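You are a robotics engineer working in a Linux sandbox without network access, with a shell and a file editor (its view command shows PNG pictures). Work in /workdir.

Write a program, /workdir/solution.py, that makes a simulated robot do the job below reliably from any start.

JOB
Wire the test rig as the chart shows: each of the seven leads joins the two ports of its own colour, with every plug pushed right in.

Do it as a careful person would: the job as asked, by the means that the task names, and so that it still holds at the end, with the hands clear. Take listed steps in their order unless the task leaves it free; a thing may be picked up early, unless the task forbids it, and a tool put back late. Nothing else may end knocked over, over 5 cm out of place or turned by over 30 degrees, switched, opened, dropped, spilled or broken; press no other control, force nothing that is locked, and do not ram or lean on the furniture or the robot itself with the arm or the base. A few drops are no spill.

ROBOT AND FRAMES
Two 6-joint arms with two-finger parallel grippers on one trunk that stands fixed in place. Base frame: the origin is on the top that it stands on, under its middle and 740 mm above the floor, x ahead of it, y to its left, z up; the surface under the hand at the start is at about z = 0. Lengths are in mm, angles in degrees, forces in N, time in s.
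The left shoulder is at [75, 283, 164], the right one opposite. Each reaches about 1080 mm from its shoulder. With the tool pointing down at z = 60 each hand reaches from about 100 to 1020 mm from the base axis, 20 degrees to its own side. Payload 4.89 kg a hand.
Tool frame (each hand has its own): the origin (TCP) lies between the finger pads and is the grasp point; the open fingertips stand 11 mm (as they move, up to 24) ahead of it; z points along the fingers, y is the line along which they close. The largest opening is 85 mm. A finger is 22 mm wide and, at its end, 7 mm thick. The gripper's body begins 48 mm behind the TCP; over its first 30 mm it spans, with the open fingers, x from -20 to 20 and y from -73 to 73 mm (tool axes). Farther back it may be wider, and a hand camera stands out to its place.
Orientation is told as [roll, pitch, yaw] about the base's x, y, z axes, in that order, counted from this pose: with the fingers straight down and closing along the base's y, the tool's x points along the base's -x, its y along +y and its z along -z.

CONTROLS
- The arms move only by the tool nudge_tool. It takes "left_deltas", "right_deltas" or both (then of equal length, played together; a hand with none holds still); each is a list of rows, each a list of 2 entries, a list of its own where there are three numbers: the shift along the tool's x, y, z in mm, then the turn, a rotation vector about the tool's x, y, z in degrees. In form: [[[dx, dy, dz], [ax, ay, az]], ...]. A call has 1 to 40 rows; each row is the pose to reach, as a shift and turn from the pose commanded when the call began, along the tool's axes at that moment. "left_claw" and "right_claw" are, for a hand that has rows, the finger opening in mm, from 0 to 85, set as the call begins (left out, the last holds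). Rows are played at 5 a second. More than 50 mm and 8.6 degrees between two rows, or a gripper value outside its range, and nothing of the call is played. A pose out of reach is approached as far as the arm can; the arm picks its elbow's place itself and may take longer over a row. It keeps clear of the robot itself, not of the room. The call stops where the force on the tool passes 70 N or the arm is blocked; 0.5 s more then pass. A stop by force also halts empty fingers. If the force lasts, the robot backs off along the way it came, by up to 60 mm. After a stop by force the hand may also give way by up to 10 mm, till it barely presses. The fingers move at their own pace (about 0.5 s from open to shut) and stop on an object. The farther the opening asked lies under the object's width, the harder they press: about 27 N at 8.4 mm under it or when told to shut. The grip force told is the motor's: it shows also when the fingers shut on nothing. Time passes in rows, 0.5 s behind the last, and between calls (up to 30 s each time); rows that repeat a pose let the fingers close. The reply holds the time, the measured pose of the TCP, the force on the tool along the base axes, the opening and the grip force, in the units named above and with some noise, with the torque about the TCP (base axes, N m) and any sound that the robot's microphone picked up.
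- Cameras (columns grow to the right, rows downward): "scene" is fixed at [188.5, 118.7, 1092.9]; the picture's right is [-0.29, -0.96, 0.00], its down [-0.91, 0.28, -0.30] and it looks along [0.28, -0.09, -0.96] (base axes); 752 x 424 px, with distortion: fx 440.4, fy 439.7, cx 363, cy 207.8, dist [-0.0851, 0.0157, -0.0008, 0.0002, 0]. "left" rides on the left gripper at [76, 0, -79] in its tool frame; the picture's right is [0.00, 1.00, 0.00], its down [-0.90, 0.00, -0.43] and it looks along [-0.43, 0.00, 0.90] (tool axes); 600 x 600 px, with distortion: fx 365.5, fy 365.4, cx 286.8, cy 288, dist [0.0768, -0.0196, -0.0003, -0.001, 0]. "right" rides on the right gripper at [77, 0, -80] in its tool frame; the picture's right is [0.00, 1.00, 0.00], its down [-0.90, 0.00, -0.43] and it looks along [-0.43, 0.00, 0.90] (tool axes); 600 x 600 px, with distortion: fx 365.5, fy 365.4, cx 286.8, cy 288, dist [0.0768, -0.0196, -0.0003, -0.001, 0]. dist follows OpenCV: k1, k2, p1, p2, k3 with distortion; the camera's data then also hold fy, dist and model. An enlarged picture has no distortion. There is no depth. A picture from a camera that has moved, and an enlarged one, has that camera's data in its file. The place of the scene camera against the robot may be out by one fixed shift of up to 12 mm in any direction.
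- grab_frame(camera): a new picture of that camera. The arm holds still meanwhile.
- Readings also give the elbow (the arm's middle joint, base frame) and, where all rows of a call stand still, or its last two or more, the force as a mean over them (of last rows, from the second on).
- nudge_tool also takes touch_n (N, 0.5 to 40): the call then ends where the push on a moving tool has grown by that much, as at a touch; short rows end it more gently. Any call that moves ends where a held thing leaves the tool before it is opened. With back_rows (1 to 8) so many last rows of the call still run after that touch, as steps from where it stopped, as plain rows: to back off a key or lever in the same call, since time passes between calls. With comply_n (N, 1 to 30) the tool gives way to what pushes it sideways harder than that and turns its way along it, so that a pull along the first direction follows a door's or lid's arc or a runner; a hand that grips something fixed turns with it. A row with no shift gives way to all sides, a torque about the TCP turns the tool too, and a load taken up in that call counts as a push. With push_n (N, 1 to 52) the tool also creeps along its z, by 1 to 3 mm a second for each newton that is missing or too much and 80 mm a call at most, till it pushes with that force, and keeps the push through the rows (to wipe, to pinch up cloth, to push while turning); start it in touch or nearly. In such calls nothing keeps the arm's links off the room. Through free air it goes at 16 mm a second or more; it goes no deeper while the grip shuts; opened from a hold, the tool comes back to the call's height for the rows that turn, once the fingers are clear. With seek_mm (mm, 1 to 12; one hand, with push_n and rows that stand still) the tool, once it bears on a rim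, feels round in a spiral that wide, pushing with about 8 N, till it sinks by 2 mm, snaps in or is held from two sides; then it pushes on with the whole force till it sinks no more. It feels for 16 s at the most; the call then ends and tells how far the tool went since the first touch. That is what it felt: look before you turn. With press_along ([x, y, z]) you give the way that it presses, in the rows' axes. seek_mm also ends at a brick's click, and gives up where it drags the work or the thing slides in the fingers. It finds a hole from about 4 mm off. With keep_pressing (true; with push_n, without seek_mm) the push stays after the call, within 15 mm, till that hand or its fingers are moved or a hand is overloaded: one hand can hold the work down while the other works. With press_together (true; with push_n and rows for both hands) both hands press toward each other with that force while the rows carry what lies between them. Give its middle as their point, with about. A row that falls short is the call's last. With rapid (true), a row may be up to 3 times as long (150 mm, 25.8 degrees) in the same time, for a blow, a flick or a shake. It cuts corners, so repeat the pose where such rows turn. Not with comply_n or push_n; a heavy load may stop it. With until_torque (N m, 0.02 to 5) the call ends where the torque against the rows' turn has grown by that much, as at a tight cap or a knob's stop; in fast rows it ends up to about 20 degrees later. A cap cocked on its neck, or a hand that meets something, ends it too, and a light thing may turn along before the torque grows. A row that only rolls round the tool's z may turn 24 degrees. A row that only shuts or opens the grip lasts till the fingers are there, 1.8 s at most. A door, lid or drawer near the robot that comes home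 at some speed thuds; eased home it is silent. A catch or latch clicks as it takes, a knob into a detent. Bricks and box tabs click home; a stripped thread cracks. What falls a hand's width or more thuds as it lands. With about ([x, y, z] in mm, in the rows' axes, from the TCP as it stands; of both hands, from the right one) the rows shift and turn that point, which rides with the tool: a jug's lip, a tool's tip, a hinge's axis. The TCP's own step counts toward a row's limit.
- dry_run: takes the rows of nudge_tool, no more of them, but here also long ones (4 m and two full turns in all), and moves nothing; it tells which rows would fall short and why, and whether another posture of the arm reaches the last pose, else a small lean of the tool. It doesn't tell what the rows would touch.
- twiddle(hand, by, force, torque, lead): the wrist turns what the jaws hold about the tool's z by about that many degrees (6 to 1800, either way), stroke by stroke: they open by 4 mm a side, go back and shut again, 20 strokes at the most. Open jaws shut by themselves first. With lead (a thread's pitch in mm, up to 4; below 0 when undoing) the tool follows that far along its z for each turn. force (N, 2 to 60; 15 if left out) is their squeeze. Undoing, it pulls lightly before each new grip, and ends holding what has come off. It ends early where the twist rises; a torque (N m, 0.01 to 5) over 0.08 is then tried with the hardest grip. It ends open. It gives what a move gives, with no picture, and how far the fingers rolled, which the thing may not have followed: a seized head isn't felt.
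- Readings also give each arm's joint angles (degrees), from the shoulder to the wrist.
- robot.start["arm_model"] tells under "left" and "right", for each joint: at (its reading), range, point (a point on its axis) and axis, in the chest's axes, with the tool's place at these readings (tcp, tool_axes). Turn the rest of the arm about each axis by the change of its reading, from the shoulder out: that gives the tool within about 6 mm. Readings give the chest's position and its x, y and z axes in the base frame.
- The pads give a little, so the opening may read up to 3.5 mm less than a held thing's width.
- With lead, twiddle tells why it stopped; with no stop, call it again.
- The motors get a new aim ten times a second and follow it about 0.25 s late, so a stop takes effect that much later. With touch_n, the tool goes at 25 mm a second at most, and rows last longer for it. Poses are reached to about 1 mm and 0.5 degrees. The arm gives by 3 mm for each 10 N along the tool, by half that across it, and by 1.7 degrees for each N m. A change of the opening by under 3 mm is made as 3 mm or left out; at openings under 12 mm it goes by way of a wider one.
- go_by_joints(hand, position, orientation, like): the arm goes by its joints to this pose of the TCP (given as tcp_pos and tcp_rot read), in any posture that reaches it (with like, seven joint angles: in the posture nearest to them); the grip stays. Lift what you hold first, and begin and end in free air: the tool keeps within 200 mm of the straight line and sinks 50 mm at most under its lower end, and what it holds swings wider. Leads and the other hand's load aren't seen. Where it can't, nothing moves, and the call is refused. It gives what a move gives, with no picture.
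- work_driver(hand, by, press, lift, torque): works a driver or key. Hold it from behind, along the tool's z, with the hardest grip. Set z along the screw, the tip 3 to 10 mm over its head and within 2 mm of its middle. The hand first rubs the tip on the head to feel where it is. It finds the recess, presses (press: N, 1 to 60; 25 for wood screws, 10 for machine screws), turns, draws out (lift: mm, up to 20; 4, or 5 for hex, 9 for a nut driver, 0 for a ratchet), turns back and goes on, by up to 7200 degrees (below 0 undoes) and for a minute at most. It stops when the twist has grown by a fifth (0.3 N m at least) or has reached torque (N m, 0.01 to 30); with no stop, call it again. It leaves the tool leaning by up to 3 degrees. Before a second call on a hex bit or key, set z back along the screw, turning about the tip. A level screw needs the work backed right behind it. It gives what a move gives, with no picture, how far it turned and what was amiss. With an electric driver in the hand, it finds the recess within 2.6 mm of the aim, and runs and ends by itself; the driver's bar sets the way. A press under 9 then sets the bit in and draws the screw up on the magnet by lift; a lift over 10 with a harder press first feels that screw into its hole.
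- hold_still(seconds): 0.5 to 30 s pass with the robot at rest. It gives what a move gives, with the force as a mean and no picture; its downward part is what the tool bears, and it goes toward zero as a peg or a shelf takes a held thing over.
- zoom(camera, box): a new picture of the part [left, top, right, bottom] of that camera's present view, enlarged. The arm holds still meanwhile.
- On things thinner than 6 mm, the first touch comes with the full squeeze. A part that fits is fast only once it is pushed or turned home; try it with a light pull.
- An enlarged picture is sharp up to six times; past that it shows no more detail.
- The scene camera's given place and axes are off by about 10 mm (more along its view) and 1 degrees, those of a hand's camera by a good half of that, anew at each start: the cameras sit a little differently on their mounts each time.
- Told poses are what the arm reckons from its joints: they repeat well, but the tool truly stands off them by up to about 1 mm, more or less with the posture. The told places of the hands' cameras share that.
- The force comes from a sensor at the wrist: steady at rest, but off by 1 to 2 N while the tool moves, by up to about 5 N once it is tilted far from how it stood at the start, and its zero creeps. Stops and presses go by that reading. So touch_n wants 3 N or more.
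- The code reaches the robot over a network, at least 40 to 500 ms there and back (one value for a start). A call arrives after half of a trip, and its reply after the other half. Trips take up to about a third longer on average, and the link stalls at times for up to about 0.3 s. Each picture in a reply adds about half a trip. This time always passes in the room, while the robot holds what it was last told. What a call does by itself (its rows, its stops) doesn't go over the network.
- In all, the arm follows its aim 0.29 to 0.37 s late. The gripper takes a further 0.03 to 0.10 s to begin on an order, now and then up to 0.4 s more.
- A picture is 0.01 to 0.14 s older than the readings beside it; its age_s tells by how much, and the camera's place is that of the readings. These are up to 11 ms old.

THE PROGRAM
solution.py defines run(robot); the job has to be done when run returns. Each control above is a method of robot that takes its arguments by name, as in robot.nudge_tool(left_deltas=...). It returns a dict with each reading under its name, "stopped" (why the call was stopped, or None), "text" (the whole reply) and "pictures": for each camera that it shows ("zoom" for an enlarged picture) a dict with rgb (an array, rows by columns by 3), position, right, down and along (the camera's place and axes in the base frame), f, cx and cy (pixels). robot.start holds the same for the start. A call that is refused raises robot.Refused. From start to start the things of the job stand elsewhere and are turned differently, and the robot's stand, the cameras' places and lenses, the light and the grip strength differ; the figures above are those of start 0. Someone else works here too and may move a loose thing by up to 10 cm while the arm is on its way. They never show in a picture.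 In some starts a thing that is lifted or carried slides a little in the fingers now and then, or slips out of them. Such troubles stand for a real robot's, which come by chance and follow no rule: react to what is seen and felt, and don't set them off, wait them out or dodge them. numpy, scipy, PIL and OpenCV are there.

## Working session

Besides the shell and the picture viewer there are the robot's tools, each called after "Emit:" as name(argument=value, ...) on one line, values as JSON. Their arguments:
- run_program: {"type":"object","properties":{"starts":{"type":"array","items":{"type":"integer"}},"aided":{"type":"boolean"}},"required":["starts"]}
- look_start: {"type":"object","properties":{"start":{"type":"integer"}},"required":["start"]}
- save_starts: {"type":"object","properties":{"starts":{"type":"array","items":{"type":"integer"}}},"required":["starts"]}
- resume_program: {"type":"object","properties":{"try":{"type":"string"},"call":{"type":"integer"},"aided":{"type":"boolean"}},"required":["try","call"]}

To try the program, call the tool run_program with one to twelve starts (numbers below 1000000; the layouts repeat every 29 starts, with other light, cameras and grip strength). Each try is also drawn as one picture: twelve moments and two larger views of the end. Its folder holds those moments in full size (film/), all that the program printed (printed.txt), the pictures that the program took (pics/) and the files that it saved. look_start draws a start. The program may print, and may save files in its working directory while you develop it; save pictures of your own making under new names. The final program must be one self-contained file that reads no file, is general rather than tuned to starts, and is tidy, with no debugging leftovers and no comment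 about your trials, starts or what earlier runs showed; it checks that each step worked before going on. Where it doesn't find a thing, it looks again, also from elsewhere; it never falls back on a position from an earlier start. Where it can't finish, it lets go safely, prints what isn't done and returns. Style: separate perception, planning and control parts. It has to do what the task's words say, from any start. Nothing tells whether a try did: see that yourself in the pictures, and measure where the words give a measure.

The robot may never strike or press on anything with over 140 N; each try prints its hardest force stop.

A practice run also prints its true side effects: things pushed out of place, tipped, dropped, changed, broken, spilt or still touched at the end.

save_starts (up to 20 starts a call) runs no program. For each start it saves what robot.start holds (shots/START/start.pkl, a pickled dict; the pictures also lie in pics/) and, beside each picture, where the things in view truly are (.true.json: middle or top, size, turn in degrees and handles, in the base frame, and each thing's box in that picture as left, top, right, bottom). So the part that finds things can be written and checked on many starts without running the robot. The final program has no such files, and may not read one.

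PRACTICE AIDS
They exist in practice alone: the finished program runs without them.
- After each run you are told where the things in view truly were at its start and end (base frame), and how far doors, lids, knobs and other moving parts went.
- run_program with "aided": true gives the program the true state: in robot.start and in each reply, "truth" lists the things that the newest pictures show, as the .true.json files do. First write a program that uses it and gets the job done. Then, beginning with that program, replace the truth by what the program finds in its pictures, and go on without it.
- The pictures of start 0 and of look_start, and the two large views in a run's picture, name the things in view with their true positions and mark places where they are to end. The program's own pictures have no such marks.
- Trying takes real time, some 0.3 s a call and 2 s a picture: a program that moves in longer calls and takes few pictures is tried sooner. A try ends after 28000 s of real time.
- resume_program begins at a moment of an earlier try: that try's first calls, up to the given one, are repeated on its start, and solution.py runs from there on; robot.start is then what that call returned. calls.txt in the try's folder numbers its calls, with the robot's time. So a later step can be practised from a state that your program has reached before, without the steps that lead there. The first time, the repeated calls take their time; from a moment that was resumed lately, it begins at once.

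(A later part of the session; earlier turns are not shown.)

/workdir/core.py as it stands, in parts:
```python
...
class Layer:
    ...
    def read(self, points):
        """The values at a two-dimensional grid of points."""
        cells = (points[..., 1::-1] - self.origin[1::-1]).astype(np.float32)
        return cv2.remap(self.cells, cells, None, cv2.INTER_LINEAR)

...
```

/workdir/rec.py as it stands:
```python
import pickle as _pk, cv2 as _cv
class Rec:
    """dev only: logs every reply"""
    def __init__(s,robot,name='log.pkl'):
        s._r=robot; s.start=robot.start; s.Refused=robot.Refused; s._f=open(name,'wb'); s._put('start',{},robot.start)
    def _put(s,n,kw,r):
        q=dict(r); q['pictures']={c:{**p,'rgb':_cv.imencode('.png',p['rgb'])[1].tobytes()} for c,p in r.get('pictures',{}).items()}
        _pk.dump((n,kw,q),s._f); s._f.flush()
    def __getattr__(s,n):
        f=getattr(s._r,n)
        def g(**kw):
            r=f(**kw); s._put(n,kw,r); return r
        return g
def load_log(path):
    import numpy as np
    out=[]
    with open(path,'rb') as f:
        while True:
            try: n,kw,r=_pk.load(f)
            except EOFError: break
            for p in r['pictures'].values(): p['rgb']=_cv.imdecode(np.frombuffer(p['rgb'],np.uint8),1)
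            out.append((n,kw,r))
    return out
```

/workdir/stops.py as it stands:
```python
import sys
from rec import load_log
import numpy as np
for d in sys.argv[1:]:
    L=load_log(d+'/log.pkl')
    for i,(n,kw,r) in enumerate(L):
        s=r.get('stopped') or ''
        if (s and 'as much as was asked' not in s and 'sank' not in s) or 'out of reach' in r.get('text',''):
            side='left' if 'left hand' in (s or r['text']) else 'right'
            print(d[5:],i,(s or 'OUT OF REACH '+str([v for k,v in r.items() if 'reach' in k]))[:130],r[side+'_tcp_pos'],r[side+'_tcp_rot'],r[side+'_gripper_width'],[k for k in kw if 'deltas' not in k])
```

Emit:
run_program(starts=[46,34,1,3])

```text
start 46: the program ran to its end; ended at 1195 s after 756 calls; force stops 0; side effects: none; picture: runs/026_start46/film.png
truly, at the start (base frame, mm): purple rig lead middle [255.0, 425.0, 2.0]; purple rig plug middle [373.0, 454.0, 5.0], turned -92.0 degrees; purple rig plug middle [371.0, 388.0, 5.0], turned -92.0 degrees; black rig lead middle [162.0, 169.0, 3.0]; black rig plug middle [279.0, 203.0, 5.0], turned -90.0 degrees; black rig plug middle [279.0, 137.0, 5.0], turned -90.0 degrees; yellow rig lead middle [245.0, 82.0, 5.0]; yellow rig plug middle [344.0, 149.0, 6.0], turned -77.0 degrees; yellow rig plug middle [358.0, 85.0, 6.0], turned -77.0 degrees; white rig lead middle [198.0, -32.0, 3.0]; white rig plug middle [285.0, 52.0, 6.0], turned -62.0 degrees; white rig plug middle [317.0, -5.0, 6.0], turned -62.0 degrees; red rig lead middle [230.0, -59.0, 4.0]; red rig plug middle [364.0, -51.0, 6.0], turned -96.0 degrees; red rig plug middle [323.0, -118.0, 6.0], turned -101.0 degrees; blue rig lead middle [113.0, -192.0, 3.0]
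truly, at the end (base frame, mm): purple rig lead middle [292.0, 277.0, 23.0]; purple rig plug middle [396.0, 385.0, 42.0], turned -90.0 degrees; purple rig plug middle [396.0, 172.0, 42.0], turned -91.0 degrees; black rig lead middle [301.0, 207.0, 23.0]; black rig plug middle [396.0, 298.0, 42.0], turned -89.0 degrees; black rig plug middle [396.0, 214.0, 42.0], turned -89.0 degrees; yellow rig lead middle [290.0, 58.0, 24.0]; yellow rig plug middle [396.0, 130.0, 42.0], turned -90.0 degrees; yellow rig plug middle [395.0, -22.0, 42.0], turned -91.0 degrees; white rig lead middle [312.0, -8.0, 29.0]; white rig plug middle [395.0, 89.0, 42.0], turned -87.0 degrees; white rig plug middle [396.0, -62.0, 42.0], turned -91.0 degrees; red rig lead middle [299.0, -45.0, 20.0]; red rig plug middle [396.0, 50.0, 42.0], turned -90.0 degrees; red rig plug middle [396.0, -102.0, 42.0], turned -90.0 degrees; blue rig lead middle [290.0, -235.0, 23.0]
setback: a finger landed on something
setback: stopped in row 9 (left hand): the force on the tool changed by as much as was asked; the commanded pose now lies on the row's line, as far along as the tool got
setback: the fingers shut on nothing
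All seven leads are plugged in.

start 34: the program ran to its end; ended at 1040 s after 624 calls; force stops 0; side effects: none; picture: runs/026_start34/film.png
truly, at the start (base frame, mm): purple rig lead middle [265.0, 398.0, 2.0]; purple rig plug middle [383.0, 370.0, 5.0], turned -119.0 degrees; purple rig plug middle [351.0, 312.0, 5.0], turned -119.0 degrees; black rig lead middle [267.0, 187.0, 3.0]; black rig plug middle [386.0, 211.0, 5.0], turned -94.0 degrees; black rig plug middle [381.0, 145.0, 5.0], turned -94.0 degrees; yellow rig lead middle [274.0, 148.0, 3.0]; yellow rig plug middle [393.0, 176.0, 6.0], turned -92.0 degrees; yellow rig plug middle [390.0, 110.0, 6.0], turned -92.0 degrees; white rig lead middle [250.0, -82.0, 3.0]; white rig plug middle [342.0, -2.0, 6.0], turned -64.0 degrees; white rig plug middle [370.0, -61.0, 6.0], turned -64.0 degrees; red rig lead middle [219.0, -187.0, 3.0]; red rig plug middle [316.0, -114.0, 6.0], turned -69.0 degrees; red rig plug middle [340.0, -175.0, 6.0], turned -69.0 degrees; blue rig lead middle [267.0, -332.0, 3.0]
truly, at the end (base frame, mm): purple rig lead middle [342.0, 229.0, 21.0]; purple rig plug middle [446.0, 335.0, 42.0], turned -90.0 degrees; purple rig plug middle [446.0, 122.0, 41.0], turned -91.0 degrees; black rig lead middle [359.0, 151.0, 25.0]; black rig plug middle [446.0, 248.0, 42.0], turned -89.0 degrees; black rig plug middle [446.0, 164.0, 42.0], turned -90.0 degrees; yellow rig lead middle [335.0, 3.0, 21.0]; yellow rig plug middle [446.0, 80.0, 42.0], turned -90.0 degrees; yellow rig plug middle [446.0, -72.0, 42.0], turned -91.0 degrees; white rig lead middle [345.0, -4.0, 21.0]; white rig plug middle [446.0, 40.0, 42.0], turned -90.0 degrees; white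 rig plug middle [445.0, -111.0, 42.0], turned -92.0 degrees; red rig lead middle [371.0, -15.0, 33.0]; red rig plug middle [446.0, 1.0, 42.0], turned -92.0 degrees; red rig plug middle [446.0, -151.0, 42.0], turned -93.0 degrees; blue rig lead middle [341.0, -286.0, 24.0]
setback: the fingers shut on nothing
All seven leads are plugged in.

start 1: the program ran to its end; ended at 816 s after 546 calls; force stops 0; side effects: none; picture: runs/026_start1/film.png
truly, at the start (base frame, mm): purple rig lead middle [344.0, 427.0, 2.0]; purple rig plug middle [448.0, 490.0, 5.0], turned -75.0 degrees; purple rig plug middle [465.0, 426.0, 5.0], turned -75.0 degrees; black rig lead middle [286.0, 317.0, 3.0]; black rig plug middle [401.0, 358.0, 5.0], turned -86.0 degrees; black rig plug middle [406.0, 292.0, 5.0], turned -86.0 degrees; yellow rig lead middle [316.0, 179.0, 3.0]; yellow rig plug middle [421.0, 241.0, 6.0], turned -75.0 degrees; yellow rig plug middle [437.0, 177.0, 6.0], turned -75.0 degrees; white rig lead middle [307.0, 79.0, 3.0]; white rig plug middle [423.0, 117.0, 6.0], turned -88.0 degrees; white rig plug middle [426.0, 51.0, 6.0], turned -88.0 degrees; red rig lead middle [252.0, 48.0, 4.0]; red rig plug middle [367.0, 87.0, 6.0], turned -87.0 degrees; red rig plug middle [371.0, 21.0, 6.0], turned -87.0 degrees; blue rig lead middle [204.0, -102.0, 3.0]
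truly, at the end (base frame, mm): purple rig lead middle [390.0, 381.0, 25.0]; purple rig plug middle [496.0, 485.0, 42.0], turned -90.0 degrees; purple rig plug middle [495.0, 273.0, 42.0], turned -92.0 degrees; black rig lead middle [382.0, 349.0, 23.0]; black rig plug middle [496.0, 398.0, 43.0], turned -89.0 degrees; black rig plug middle [496.0, 314.0, 42.0], turned -90.0 degrees; yellow rig lead middle [384.0, 156.0, 23.0]; yellow rig plug middle [495.0, 230.0, 42.0], turned -89.0 degrees; yellow rig plug middle [496.0, 78.0, 42.0], turned -91.0 degrees; white rig lead middle [384.0, 113.0, 21.0]; white rig plug middle [496.0, 190.0, 42.0], turned -90.0 degrees; white rig plug middle [495.0, 38.0, 42.0], turned -90.0 degrees; red rig lead middle [384.0, 73.0, 23.0]; red rig plug middle [496.0, 150.0, 42.0], turned -90.0 degrees; red rig plug middle [495.0, -2.0, 42.0], turned -90.0 degrees; blue rig lead middle [382.0, -132.0, 21.0]
All seven leads are plugged in.

start 3: the program ran to its end; ended at 1007 s after 592 calls; force stops 0; side effects: none; picture: runs/026_start3/film.png
truly, at the start (base frame, mm): purple rig lead middle [207.0, 277.0, 2.0]; purple rig plug middle [308.0, 344.0, 5.0], turned -72.0 degrees; purple rig plug middle [328.0, 282.0, 5.0], turned -72.0 degrees; black rig lead middle [362.0, 343.0, 5.0]; black rig plug middle [474.0, 304.0, 5.0], turned -124.0 degrees; black rig plug middle [438.0, 249.0, 5.0], turned -124.0 degrees; yellow rig lead middle [276.0, 166.0, 3.0]; yellow rig plug middle [397.0, 185.0, 6.0], turned -97.0 degrees; yellow rig plug middle [388.0, 119.0, 6.0], turned -97.0 degrees; white rig lead middle [342.0, 40.0, 3.0]; white rig plug middle [456.0, 84.0, 6.0], turned -85.0 degrees; white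 rig plug middle [462.0, 18.0, 6.0], turned -85.0 degrees; red rig lead middle [217.0, -4.0, 4.0]; red rig plug middle [335.0, 30.0, 6.0], turned -91.0 degrees; red rig plug middle [335.0, -37.0, 6.0], turned -89.0 degrees; blue rig lead middle [332.0, -77.0, 3.0]
truly, at the end (base frame, mm): purple rig lead middle [392.0, 328.0, 21.0]; purple rig plug middle [496.0, 435.0, 42.0], turned -90.0 degrees; purple rig plug middle [496.0, 222.0, 42.0], turned -90.0 degrees; black rig lead middle [400.0, 353.0, 31.0]; black rig plug middle [495.0, 348.0, 43.0], turned -91.0 degrees; black rig plug middle [495.0, 265.0, 42.0], turned -91.0 degrees; yellow rig lead middle [385.0, 106.0, 23.0]; yellow rig plug middle [496.0, 180.0, 42.0], turned -90.0 degrees; yellow rig plug middle [496.0, 28.0, 42.0], turned -91.0 degrees; white rig lead middle [385.0, 67.0, 22.0]; white rig plug middle [496.0, 140.0, 42.0], turned -90.0 degrees; white rig plug middle [496.0, -12.0, 42.0], turned -90.0 degrees; red rig lead middle [385.0, 22.0, 22.0]; red rig plug middle [496.0, 100.0, 42.0], turned -90.0 degrees; red rig plug middle [496.0, -52.0, 42.0], turned -90.0 degrees; blue rig lead middle [385.0, -164.0, 22.0]
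setback: no plug lies there
All seven leads are plugged in.
```

```bash
cd /workdir; cp solution.py keep_026.py; cat runs/026_start46/notes.txt | cut -c1-170; python3 stops.py runs/026_start*
```

```text
  81 cal [('left', 0.19, -0.55, []), ('right', 0.18, 0.21, [])]
  90 STEP t90 blue [ 229.1 -257.6] yaw -15 sc 0.90 ('SHIFT', array([70., 80.,  0.])) tilt -10 open 30 cost 25.3 sb 16 entry [0. 0.]
  99   grip z 0.5 w 20.0 tilt -10 32.0
 113 STEP t135 red [ 335.1 -120.7] yaw -10 sc 0.89 -> -102 tilt 12 open 21 cost 0.5 sb 19 entry [0. 0.]
 119   find [1.1 0.  0.3] [0.1 0.2] q0.62
 123   grip z 1.5 w 11.2 tilt 12 32.6
 124   fit [-0.  -0.3  0.1] [ 0.3 -0.1] q0.69
 128   again 0.68 [ 0.5 -0.1 -0.4] [ 0.3 -0. ] 0.69 
 129   start 3.7 [-8.  -0.6  2.2]
 133   push [18, 17] over 0.7 ['snap'] 
 142 STEP t184 black [290.4 203.6] yaw 0 sc 0.72 -> 298 tilt 8 open 20 cost 1.5 sb 19 entry [0. 0.]
 147   find [ 0.7 -0.7 -0.6] [-1.1  0. ] q0.59
 151   grip z 0.7 w 10.0 tilt 7 31.7
 152   fit [-0.2 -0.3 -0. ] [-1.1  0. ] q0.66
 156   again 0.7 [-0.1 -0.  -0.1] [-0.1  0.1] 0.7 
 157   start 4.5 [-7.9  0.6  1.8]
 160   push [11] over 0.7 ['snap'] 
 169 STEP t233 black [281.6 107.2] yaw -44 sc 0.88 -> 214 tilt 12 open 20 cost 1.4 sb 19 entry [ 4.4 -4.1]
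 174   find [ 0.8 -1.3 -0.6] [-1.  -0.5] q0.62
 178   grip z 0.8 w 10.4 tilt 11 31.4
 179   fit [-0.  -1.1  0. ] [-0.7 -0. ] q0.65
 183   again 0.68 [ 0.6  0.8 -0.1] [ 0.3 -0. ] 0.68 
 184   start 3.1 [-9.9 -1.8  2.5]
 189   push [21, 18, 22] over 1.5 ['snap'] 
 198 STEP t281 green [ 381.1 -368.1] yaw 3 sc 0.91 -> -388 tilt 8 open 19 cost 1.5 sb 19 entry [0. 0.]
 204   find [ 0.5 -0.3  0.2] [-1.4  0.3] q0.59
 208   grip z 1.0 w 9.2 tilt 7 31.1
 209   fit [-0.1 -0.2 -0. ] [-1.3 -0.3] q0.74
 216   again 0.7 [-0.5  0.2  0.7] [-0.2 -0. ] 0.71 
 217   start 4.9 [-8.  -1.   2.6]
 221   push [15, 20] over 0.1 ['snap'] 
 230 STEP t328 red [378.  -51.6] yaw -10 sc 0.92 -> 50 tilt 12 open 21 cost 0.5 sb 19 entry [0. 0.]
 236   find [ 0.8 -0.3  0.4] [0.4 0.3] q0.63
 240   grip z 1.3 w 11.6 tilt 12 31.6
 241   fit [-0.3 -0.2 -0.1] [ 0.2 -0.1] q0.72
 248   again 0.7 [ 0.6 -0.2 -0.1] [ 0.2 -0.1] 0.71 
 249   start 3.2 [-9.7 -1.   1.1]
 256   push [20, 24, 28, 29, 28] over 4.3 [] NOSNAP
 258   port red 50 [-3.1 -0.3  0.5] [2.7 0.4] q0.68
 266   push [17, 19] over -0.2 ['snap'] 
 268   port red 50 [ 0.6 -0.2  0.2] [-0.2 -0.2] q0.67
 277 STEP t400 yellow [375.4  82. ] yaw -6 sc 0.89 -> -22 tilt 12 open 21 cost 0.6 sb 19 entry [0. 0.]
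 282   find [-0.  -0.1 -0.5] [0.2 0.4] q0.67
 286   grip z 0.9 w 11.6 tilt 12 31.6
 287   fit [-0.3 -0.4  0.1] [ 0.4 -0.4] q0.74
 292   again 0.69 [-0.   0.  -0.1] [-0.   0.1] 0.69 
 293   start 4.0 [-7.8  0.4  1.5]
 296   push [13] over -0.5 ['snap'] 
 305 STEP t445 yellow [389.4 181.3] yaw -7 sc 0.86 ('SHIFT', array([-30., -30.,   0.])) tilt 20 open 21 cost 30.3 sb 32 entry [0. 0.]
 313   grip z 3.4 w 3.2 tilt 20 27.6
 326 STEP t478 yellow [363.7 158.5] yaw -4 sc 0.89 -> 130 tilt 12 open 21 cost 0.5 sb 19 entry [0. 0.]
 331   find [ 0.1 -0.4 -0.5] [ 0.  -0.1] q0.65
 335   grip z 0.9 w 11.2 tilt 12 32.0
 336   fit [-0.1 -0.4  0. ] [ 0.1 -0.1] q0.72
 340   again 0.71 [ 0.3  0.2 -0.6] [0.6 0.1] 0.72 
 341   start 3.7 [-8.6 -0.7  1.5]
 345   push [17, 18] over 1.0 ['snap'] 
 354 STEP t519 white [281.3  94.2] yaw 35 sc 0.84 -> 90 tilt 12 open 21 cost 0.5 sb 19 entry [0. 0.]
 359   find [ 1.3 -0.5 -0.3] [0.5 0.4] q0.60
 363   grip z 0.9 w 11.2 tilt 13 31.8
 364   fit [ 0.   0.2 -0. ] [0.4 0. ] q0.67
 368   again 0.67 [ 0.2 -0.3 -0.4] [ 0.1 -0. ] 0.67 
 369   start 4.5 [-8.6 -0.8  1.1]
 372   push [13] over 0.3 ['snap'] 
 381 STEP t562 purple [384.  387.5] yaw -2 sc 0.95 -> 172 tilt 8 open 26 cost 1.5 sb 19 entry [0. 0.]
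 386   find [-0.5 -0.7 -0.6] [-2.2 -0.4] q0.53
 390   grip z 0.6 w 15.9 tilt 6 31.4
 391   fit [-0.1 -0.1 -0. ] [-1.7 -0. ] q0.57
 395   again 0.52 [0.3 0.1 0.3] [ 0.3 -0.1] 0.53 
 396   start 2.9 [-13.8  -1.6   3. ]
 399   push [13] over 0.1 ['snap'] 
 408 STEP t610 white [346.4  60.8] yaw 30 sc 0.74 -> -62 tilt 12 open 21 cost 2.1 sb 19 entry [-4.   6.9]
 413   find [ 4.2 -1.  -0.6] [-1.2 13.2] q0.62
 415  ! grip a finger landed on something
 415  ! plug_in a finger landed on something
 426 STEP t634 green [ 377.4 -301.7] yaw 3 sc 0.90 -> -143 tilt 8 open 19 cost 1.5 sb 19 entry [0. 0.]
 432   find [ 0.8 -0.4  0.2] [-1.3  0.4] q0.57
 436   grip z 1.0 w 9.6 tilt 7 31.9
 437   fit [-0.2 -0.4 -0. ] [-1.3 -0.3] q0.72
 441   again 0.69 [-0.4  0.2  0.3] [0.1 0.2] 0.69 
 442   start 4.7 [-4.6  0.8  0.2]
 446   push [18, 20] over 0.4 ['snap'] 
 455 STEP t682 white [375.3  49.2] yaw 30 sc 0.70 -> -62 tilt 12 open 21 cost 7.0 sb 19 entry [-12.   20.8]
 458  ! plug_in stopped in row 9 (left hand): the force on the tool changed by as much as was asked; the c
 469 STEP t704 white [400.4  48.4] yaw 22 sc 0.66 ('SHIFT', array([-70.,  40.,   0.])) tilt 0 open 17 cost 41.5 sb 58 entry [-12.2  16.9]
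 477  ! grip the fingers shut on nothing
 477  ! shift_plug the fingers shut on nothing
 488 STEP t733 white [400.   51.2] yaw 28 sc 0.67 ('SHIFT', array([-60.,  60.,   0.])) tilt 0 open 14 cost 43.1 sb 66 entry [-13.1  16.2]
 496   grip z 0.5 w 2.8 tilt 0 31.6
 509 STEP t767 white [333.4 125.7] yaw 56 sc 0.78 -> -62 tilt 12 open 21 cost 1.0 sb 19 entry [0. 0.]
 514   find [ 0.3 -1.1 -0.4] [ 0.4 -0.6] q0.51
 518   grip z 0.9 w 11.2 tilt 12 31.9
 519   fit [ 0.3  0.6 -0.2] [0.  0.5] q0.57
 524   again 0.63 [-0.8 -0.6  0.7] [-0.   0.1] 0.64 
 525   start 3.8 [-9.4  2.4  2.6]
 530   push [20, 19, 20] over 2.1 ['snap'] 
 539 STEP t818 purple [377.  448.1] yaw 51 sc 0.96 ('SHIFT', array([  0., -60.,   0.])) tilt 0 open 17 cost 45.1 sb 74 entry [-12.9   3.5]
 547   grip z 0.8 w 3.2 tilt 0 32.0
 560 STEP t852 purple [377.4 387.6] yaw 49 sc 0.96 ('SHIFT', array([-20., -50.,   0.])) tilt 0 open 17 cost 43.2 sb 66 entry [-10.9  11.7]
 568   grip z 0.9 w 3.2 tilt 0 31.8
 581 STEP t886 purple [360.  334.1] yaw 42 sc 0.94 ('SHIFT', array([-10., -80.,   0.])) tilt 10 open 26 cost 29.3 sb 32 entry [0. 0.]
 589   grip z 0.4 w 15.9 tilt 10 31.7
 603 STEP t925 purple [358.3 239.3] yaw 11 sc 0.92 -> 385 tilt 12 open 26 cost 0.5 sb 19 entry [0. 0.]
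 608   find [-0.1 -0.1 -0.6] [-6.5  0.3] q0.54
 612   grip z 0.6 w 15.9 tilt 5 31.9
 613   fit [-0.1  0.  -0. ] [-6.6 -0. ] q0.59
 617   again 0.57 [ 1.1 -0.6 -0.7] [0.4 0.2] 0.59 
 618   start 3.1 [-13.    0.9   0.4]
 621   push [11] over -0.0 ['snap'] 
 630 STEP t970 blue [ 265.4 -201.6] yaw -44 sc 0.83 ('SHIFT', array([-50.,   0.,   0.])) tilt 0 open 17 cost 42.4 sb 82 entry [-14.4   0.4]
 639   grip z 1.3 w 3.2 tilt 0 31.4
 652 STEP t1006 blue [ 249.9 -160.7] yaw 7 sc 0.84 ('SHIFT', array([20., 20.,  0.])) tilt 0 open 30 cost 25.4 sb 8 entry [-1.9 15.9]
 661   grip z 0.5 w 20.0 tilt 0 31.9
 675 STEP t1047 blue [ 230.2 -196.1] yaw -55 sc 0.85 -> -281 tilt 21 open 30 cost 4.1 sb 19 entry [ 0.2 -7.2]
 681   find [1.5 1.3 0.2] [-1.2  0.5] q0.57
 685   grip z 1.2 w 20.0 tilt 20 31.9
 686   fit [ 0.2 -0.3  0. ] [-0.8  0.1] q0.64
 690   again 0.63 [-0.1  0.1  0.2] [ 0.7 -0.2] 0.64 
 691   start 3.5 [-7.4  0.5  1.5]
 694   push [9] over 0.3 ['snap'] 
 703 STEP t1095 blue [ 282.8 -146.6] yaw 77 sc 0.90 -> -186 tilt 12 open 30 cost 2.9 sb 19 entry [-15.6   3.6]
 709   find [ 0.4 -1.1  0.2] [-3.5  4.7] q0.50
 713   grip z 0.6 w 20.0 tilt 8 31.4
 714   fit [-1.3 -0.1 -0.1] [-4.8 -0.7] q0.63
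 718   again 0.58 [ 0.1 -0.1 -0.4] [0.  0.5] 0.59 
 720   SEEK [-0.2 -0.6 -0.9] stopped in row 3 (right hand): it sank and bears again, or is held from two sides; the commanded pose is now the measured one
 721   start 3.3 [-9.3 -0.1  2.5]
 724   push [11] over -1.0 ['snap'] 
 726   port green -388 [ 0.5 -0.3  0. ] [-0.8 -0.7] q0.62
 728   port blue -281 [-0.3 -0.2 -0.3] [-0.3 -1.3] q0.66
 730   port blue -186 [ 0.3  0.1 -0.2] [-0.9  0.1] q0.58
 732   port green -143 [-1.3 -0.4  0.2] [-0.2  0.3] q0.58
 734   port red -102 [ 0.6 -0.3  0.4] [ 0.7 -0.4] q0.65
 737   port white -62 [ 1.1 -0.3  0.4] [ 0.  -0.5] q0.58
 739   port yellow -22 [-1.3 -0.1  0.4] [ 0.8 -0.6] q0.66
 742   port red 50 [-0.  -0.1  0.5] [0.6 0.3] q0.68
 745   port white 90 [-0.8 -0.1  0.3] [0.2 3. ] q0.61
 747   port yellow 130 [-0.3  0.3  0.3] [0.4 0.4] q0.70
 749   port purple 172 [-0.3  0.2 -0.4] [-1.6 -0.9] q0.62
 751   port black 214 [-0.3 -0.3 -0.1] [-0.8  0.4] q0.51
 753   port black 298 [ 0.8 -0.1 -0.9] [0.5 0.8] q0.58
 755   port purple 385 [ 0.1 -0.5 -0.4] [-1.8  0.3] q0.54
026_start46 17 OUT OF REACH ["row 1 (row 1: the arm would meet the robot's body; short by 8.0 mm and 4.0 degrees)", "row 1 (row 1: the arm would  [310.8, 238.4, 175.8] [0.0, -39.3, -2.5] 85.2 ['left_claw', 'right_claw']
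026_start46 20 OUT OF REACH ["row 1 (row 1: the arm would meet the robot's body; short by 17.0 mm and 8.0 degrees)", "row 1 (row 1: the arm would [310.9, 238.4, 175.8] [0.1, -39.3, -2.4] 85.2 ['left_claw', 'right_claw']
```

View /workdir/runs/026_start46/film.png

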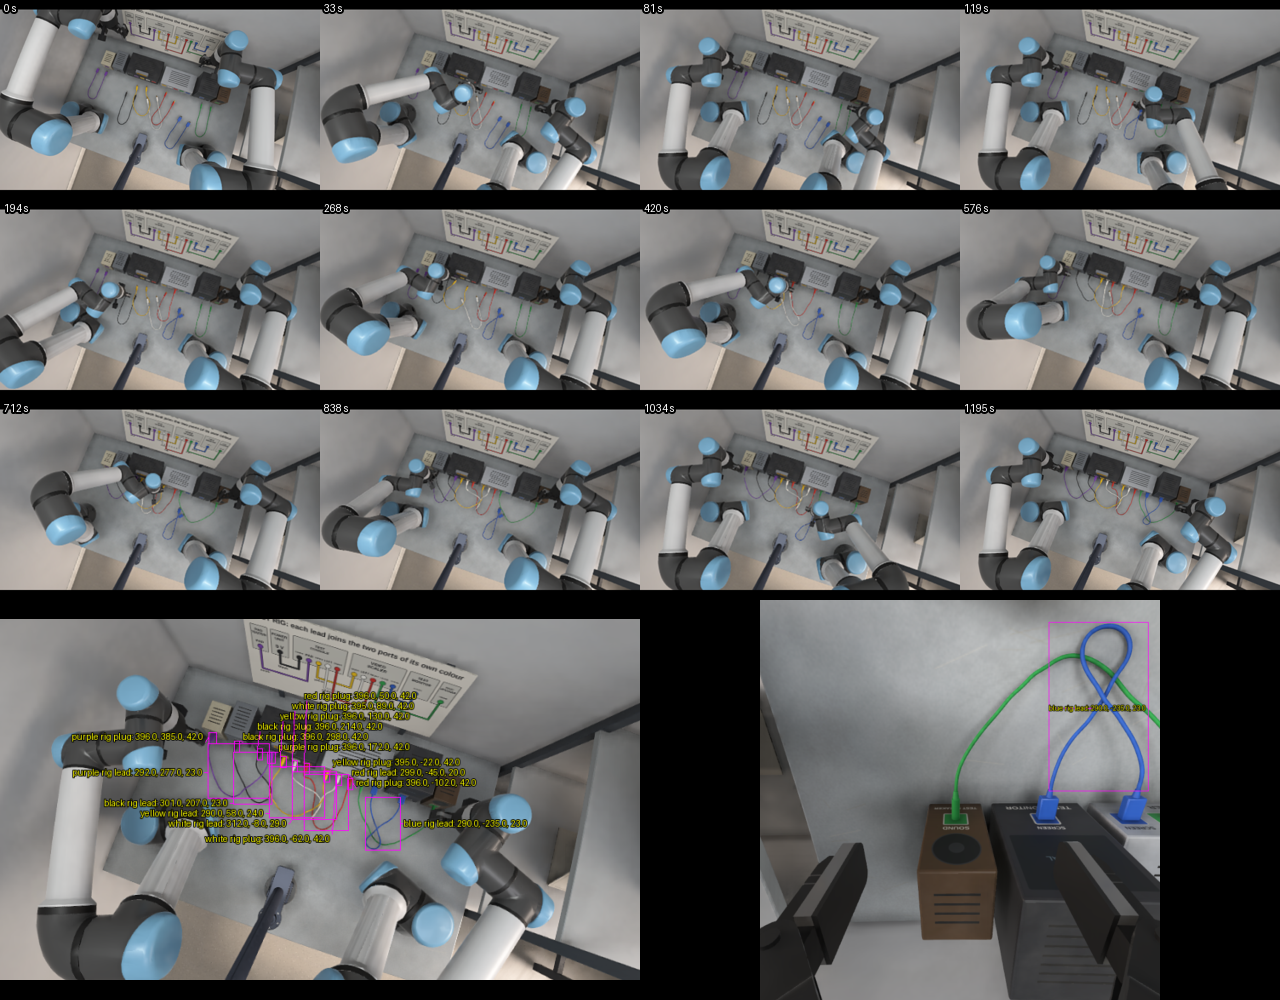

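```bash
cd /workdir && cat > anom.py <<'E'
import sys,re
for d in sys.argv[1:]:
    L=open(d+'/notes.txt').read().splitlines(); print('==',d,'steps',sum('STEP' in l for l in L),'shifts',sum('SHIFT' in l for l in L))
    last=None
    for i,l in enumerate(L):
        if 'STEP' in l: last=l
        q=re.search(r'q(\d\.\d\d)',l)
        low=q and float(q.group(1))<0.47
        gap=re.search(r'port \w+ -?\d+ \[\s*(-?\d+\.\d*)',l)
        if (' ! ' in l and 'plug_in' not in l and 'shift_plug' not in l) or any(k in l for k in('NOSNAP','SLID','SEEK','EMPTY','no step','cal ')) or low or (gap and float(gap.group(1))<-1.45):
            if last and ' port ' not in l: print(last[:150]); last=None
            print(l[:120])
E
python3 anom.py runs/026_start{34,1,3}
```

```text
== runs/026_start34 steps 18 shifts 4
  81 cal [('left', 0.22, 0.74, []), ('right', 0.21, 0.53, [])]
 444 STEP t702 black [414.3  14.4] yaw -55 sc 0.82 ('SHIFT', array([-20.,  80.,   0.])) tilt 0 open 17 cost 48.8 sb 66 entry [ 5.4 36.5]
 452  ! grip the fingers shut on nothing
 463 STEP t739 black [404.4  -2.1] yaw -49 sc 0.84 -> 164 tilt 21 open 20 cost 11.0 sb 25 entry [ -1.4 -41. ]
 479   SEEK [0.2 0.6 0.2] stopped in row 3 (left hand): it sank and bears again, or is held from two sides; the commande
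 514 STEP t844 blue [ 381.1 -237.7] yaw -21 sc 0.93 -> -331 tilt 21 open 30 cost 4.2 sb 19 entry [-2.7  9.6]
 531   SEEK [-7.9 12.4 -0.6] None
 587   port white 40 [-2.1  0.   0.7] [ 2.2 -1.9] q0.65
 544 STEP t912 blue [ 364.7 -199.5] yaw 75 sc 0.92 -> -236 tilt 12 open 30 cost 2.3 sb 19 entry [ 3.  11.6]
 598   push [15, 21, 27, 30, 31] over 4.3 [] NOSNAP
 606   port black 164 [-2.2 -0.5  0. ] [0.  1.8] q0.57
 617   push [12, 24, 30, 32, 33] over 3.0 [] NOSNAP
== runs/026_start1 steps 14 shifts 0
  81 cal [('left', 0.19, 0.46, []), ('right', 0.17, -0.17, [])]
 174 STEP t221 purple [479.1 430.8] yaw 14 sc 0.95 -> 273 tilt 12 open 26 cost 0.5 sb 19 entry [0. 0.]
 190   SEEK [-1.2  0.  -0.5] stopped in row 3 (left hand): it sank and bears again, or is held from two sides; the comma
 374 STEP t537 blue [335.3 -76.2] yaw 25 sc 0.89 -> -181 tilt 21 open 30 cost 2.8 sb 19 entry [0. 0.]
 391   SEEK [-0.8 -0.1 -2.2] stopped in row 3 (right hand): it sank and bears again, or is held from two sides; the comm
 434 STEP t643 green [ 442.2 -218.9] yaw 18 sc 0.88 -> -43 tilt 12 open 19 cost 0.5 sb 19 entry [0. 0.]
 449   again 0.52 [-0.4 -0.4  2.7] [ 8.1 -0.3] 0.61 SLID
 460   push [23, 24, 24, 24] over 3.3 [] NOSNAP
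 462   port green -43 [-4.4 -0.2 -0.1] [0.7 0.2] q0.57
 523   port white 191 [-1.8 -0.1  0.4] [1.4 0.6] q0.64
 481 STEP t715 green [ 454.5 -282.3] yaw -43 sc 0.90 -> -287 tilt 12 open 19 cost 0.5 sb 19 entry [0. 0.]
 533   push [15, 23, 24, 26] over 3.7 [] NOSNAP
== runs/026_start3 steps 17 shifts 2
  81 cal [('left', 0.16, -0.03, []), ('right', 0.18, 0.58, [])]
 488 STEP t816 blue [ 474.9 -111.1] yaw 37 sc 0.84 -> -231 tilt 18 open 30 cost 37.8 sb 28 entry [ -7.1 -40.4]
 494   find [0.1 1.9 0.3] [-19.1  -9.3] q0.26
 505 no step
 508   port blue -231 EMPTY q0.36
 539 STEP t908 blue [ 464.2 -202.6] yaw -20 sc 0.93 -> -231 tilt 21 open 30 cost 2.8 sb 19 entry [0. 0.]
 556   SEEK [-0.8 -1.2 -0.7] stopped in row 3 (right hand): it sank and bears again, or is held from two sides; the comm
 587   port black 263 [-1.5 -0.3 -0.1] [-0.7 -2. ] q0.59
```

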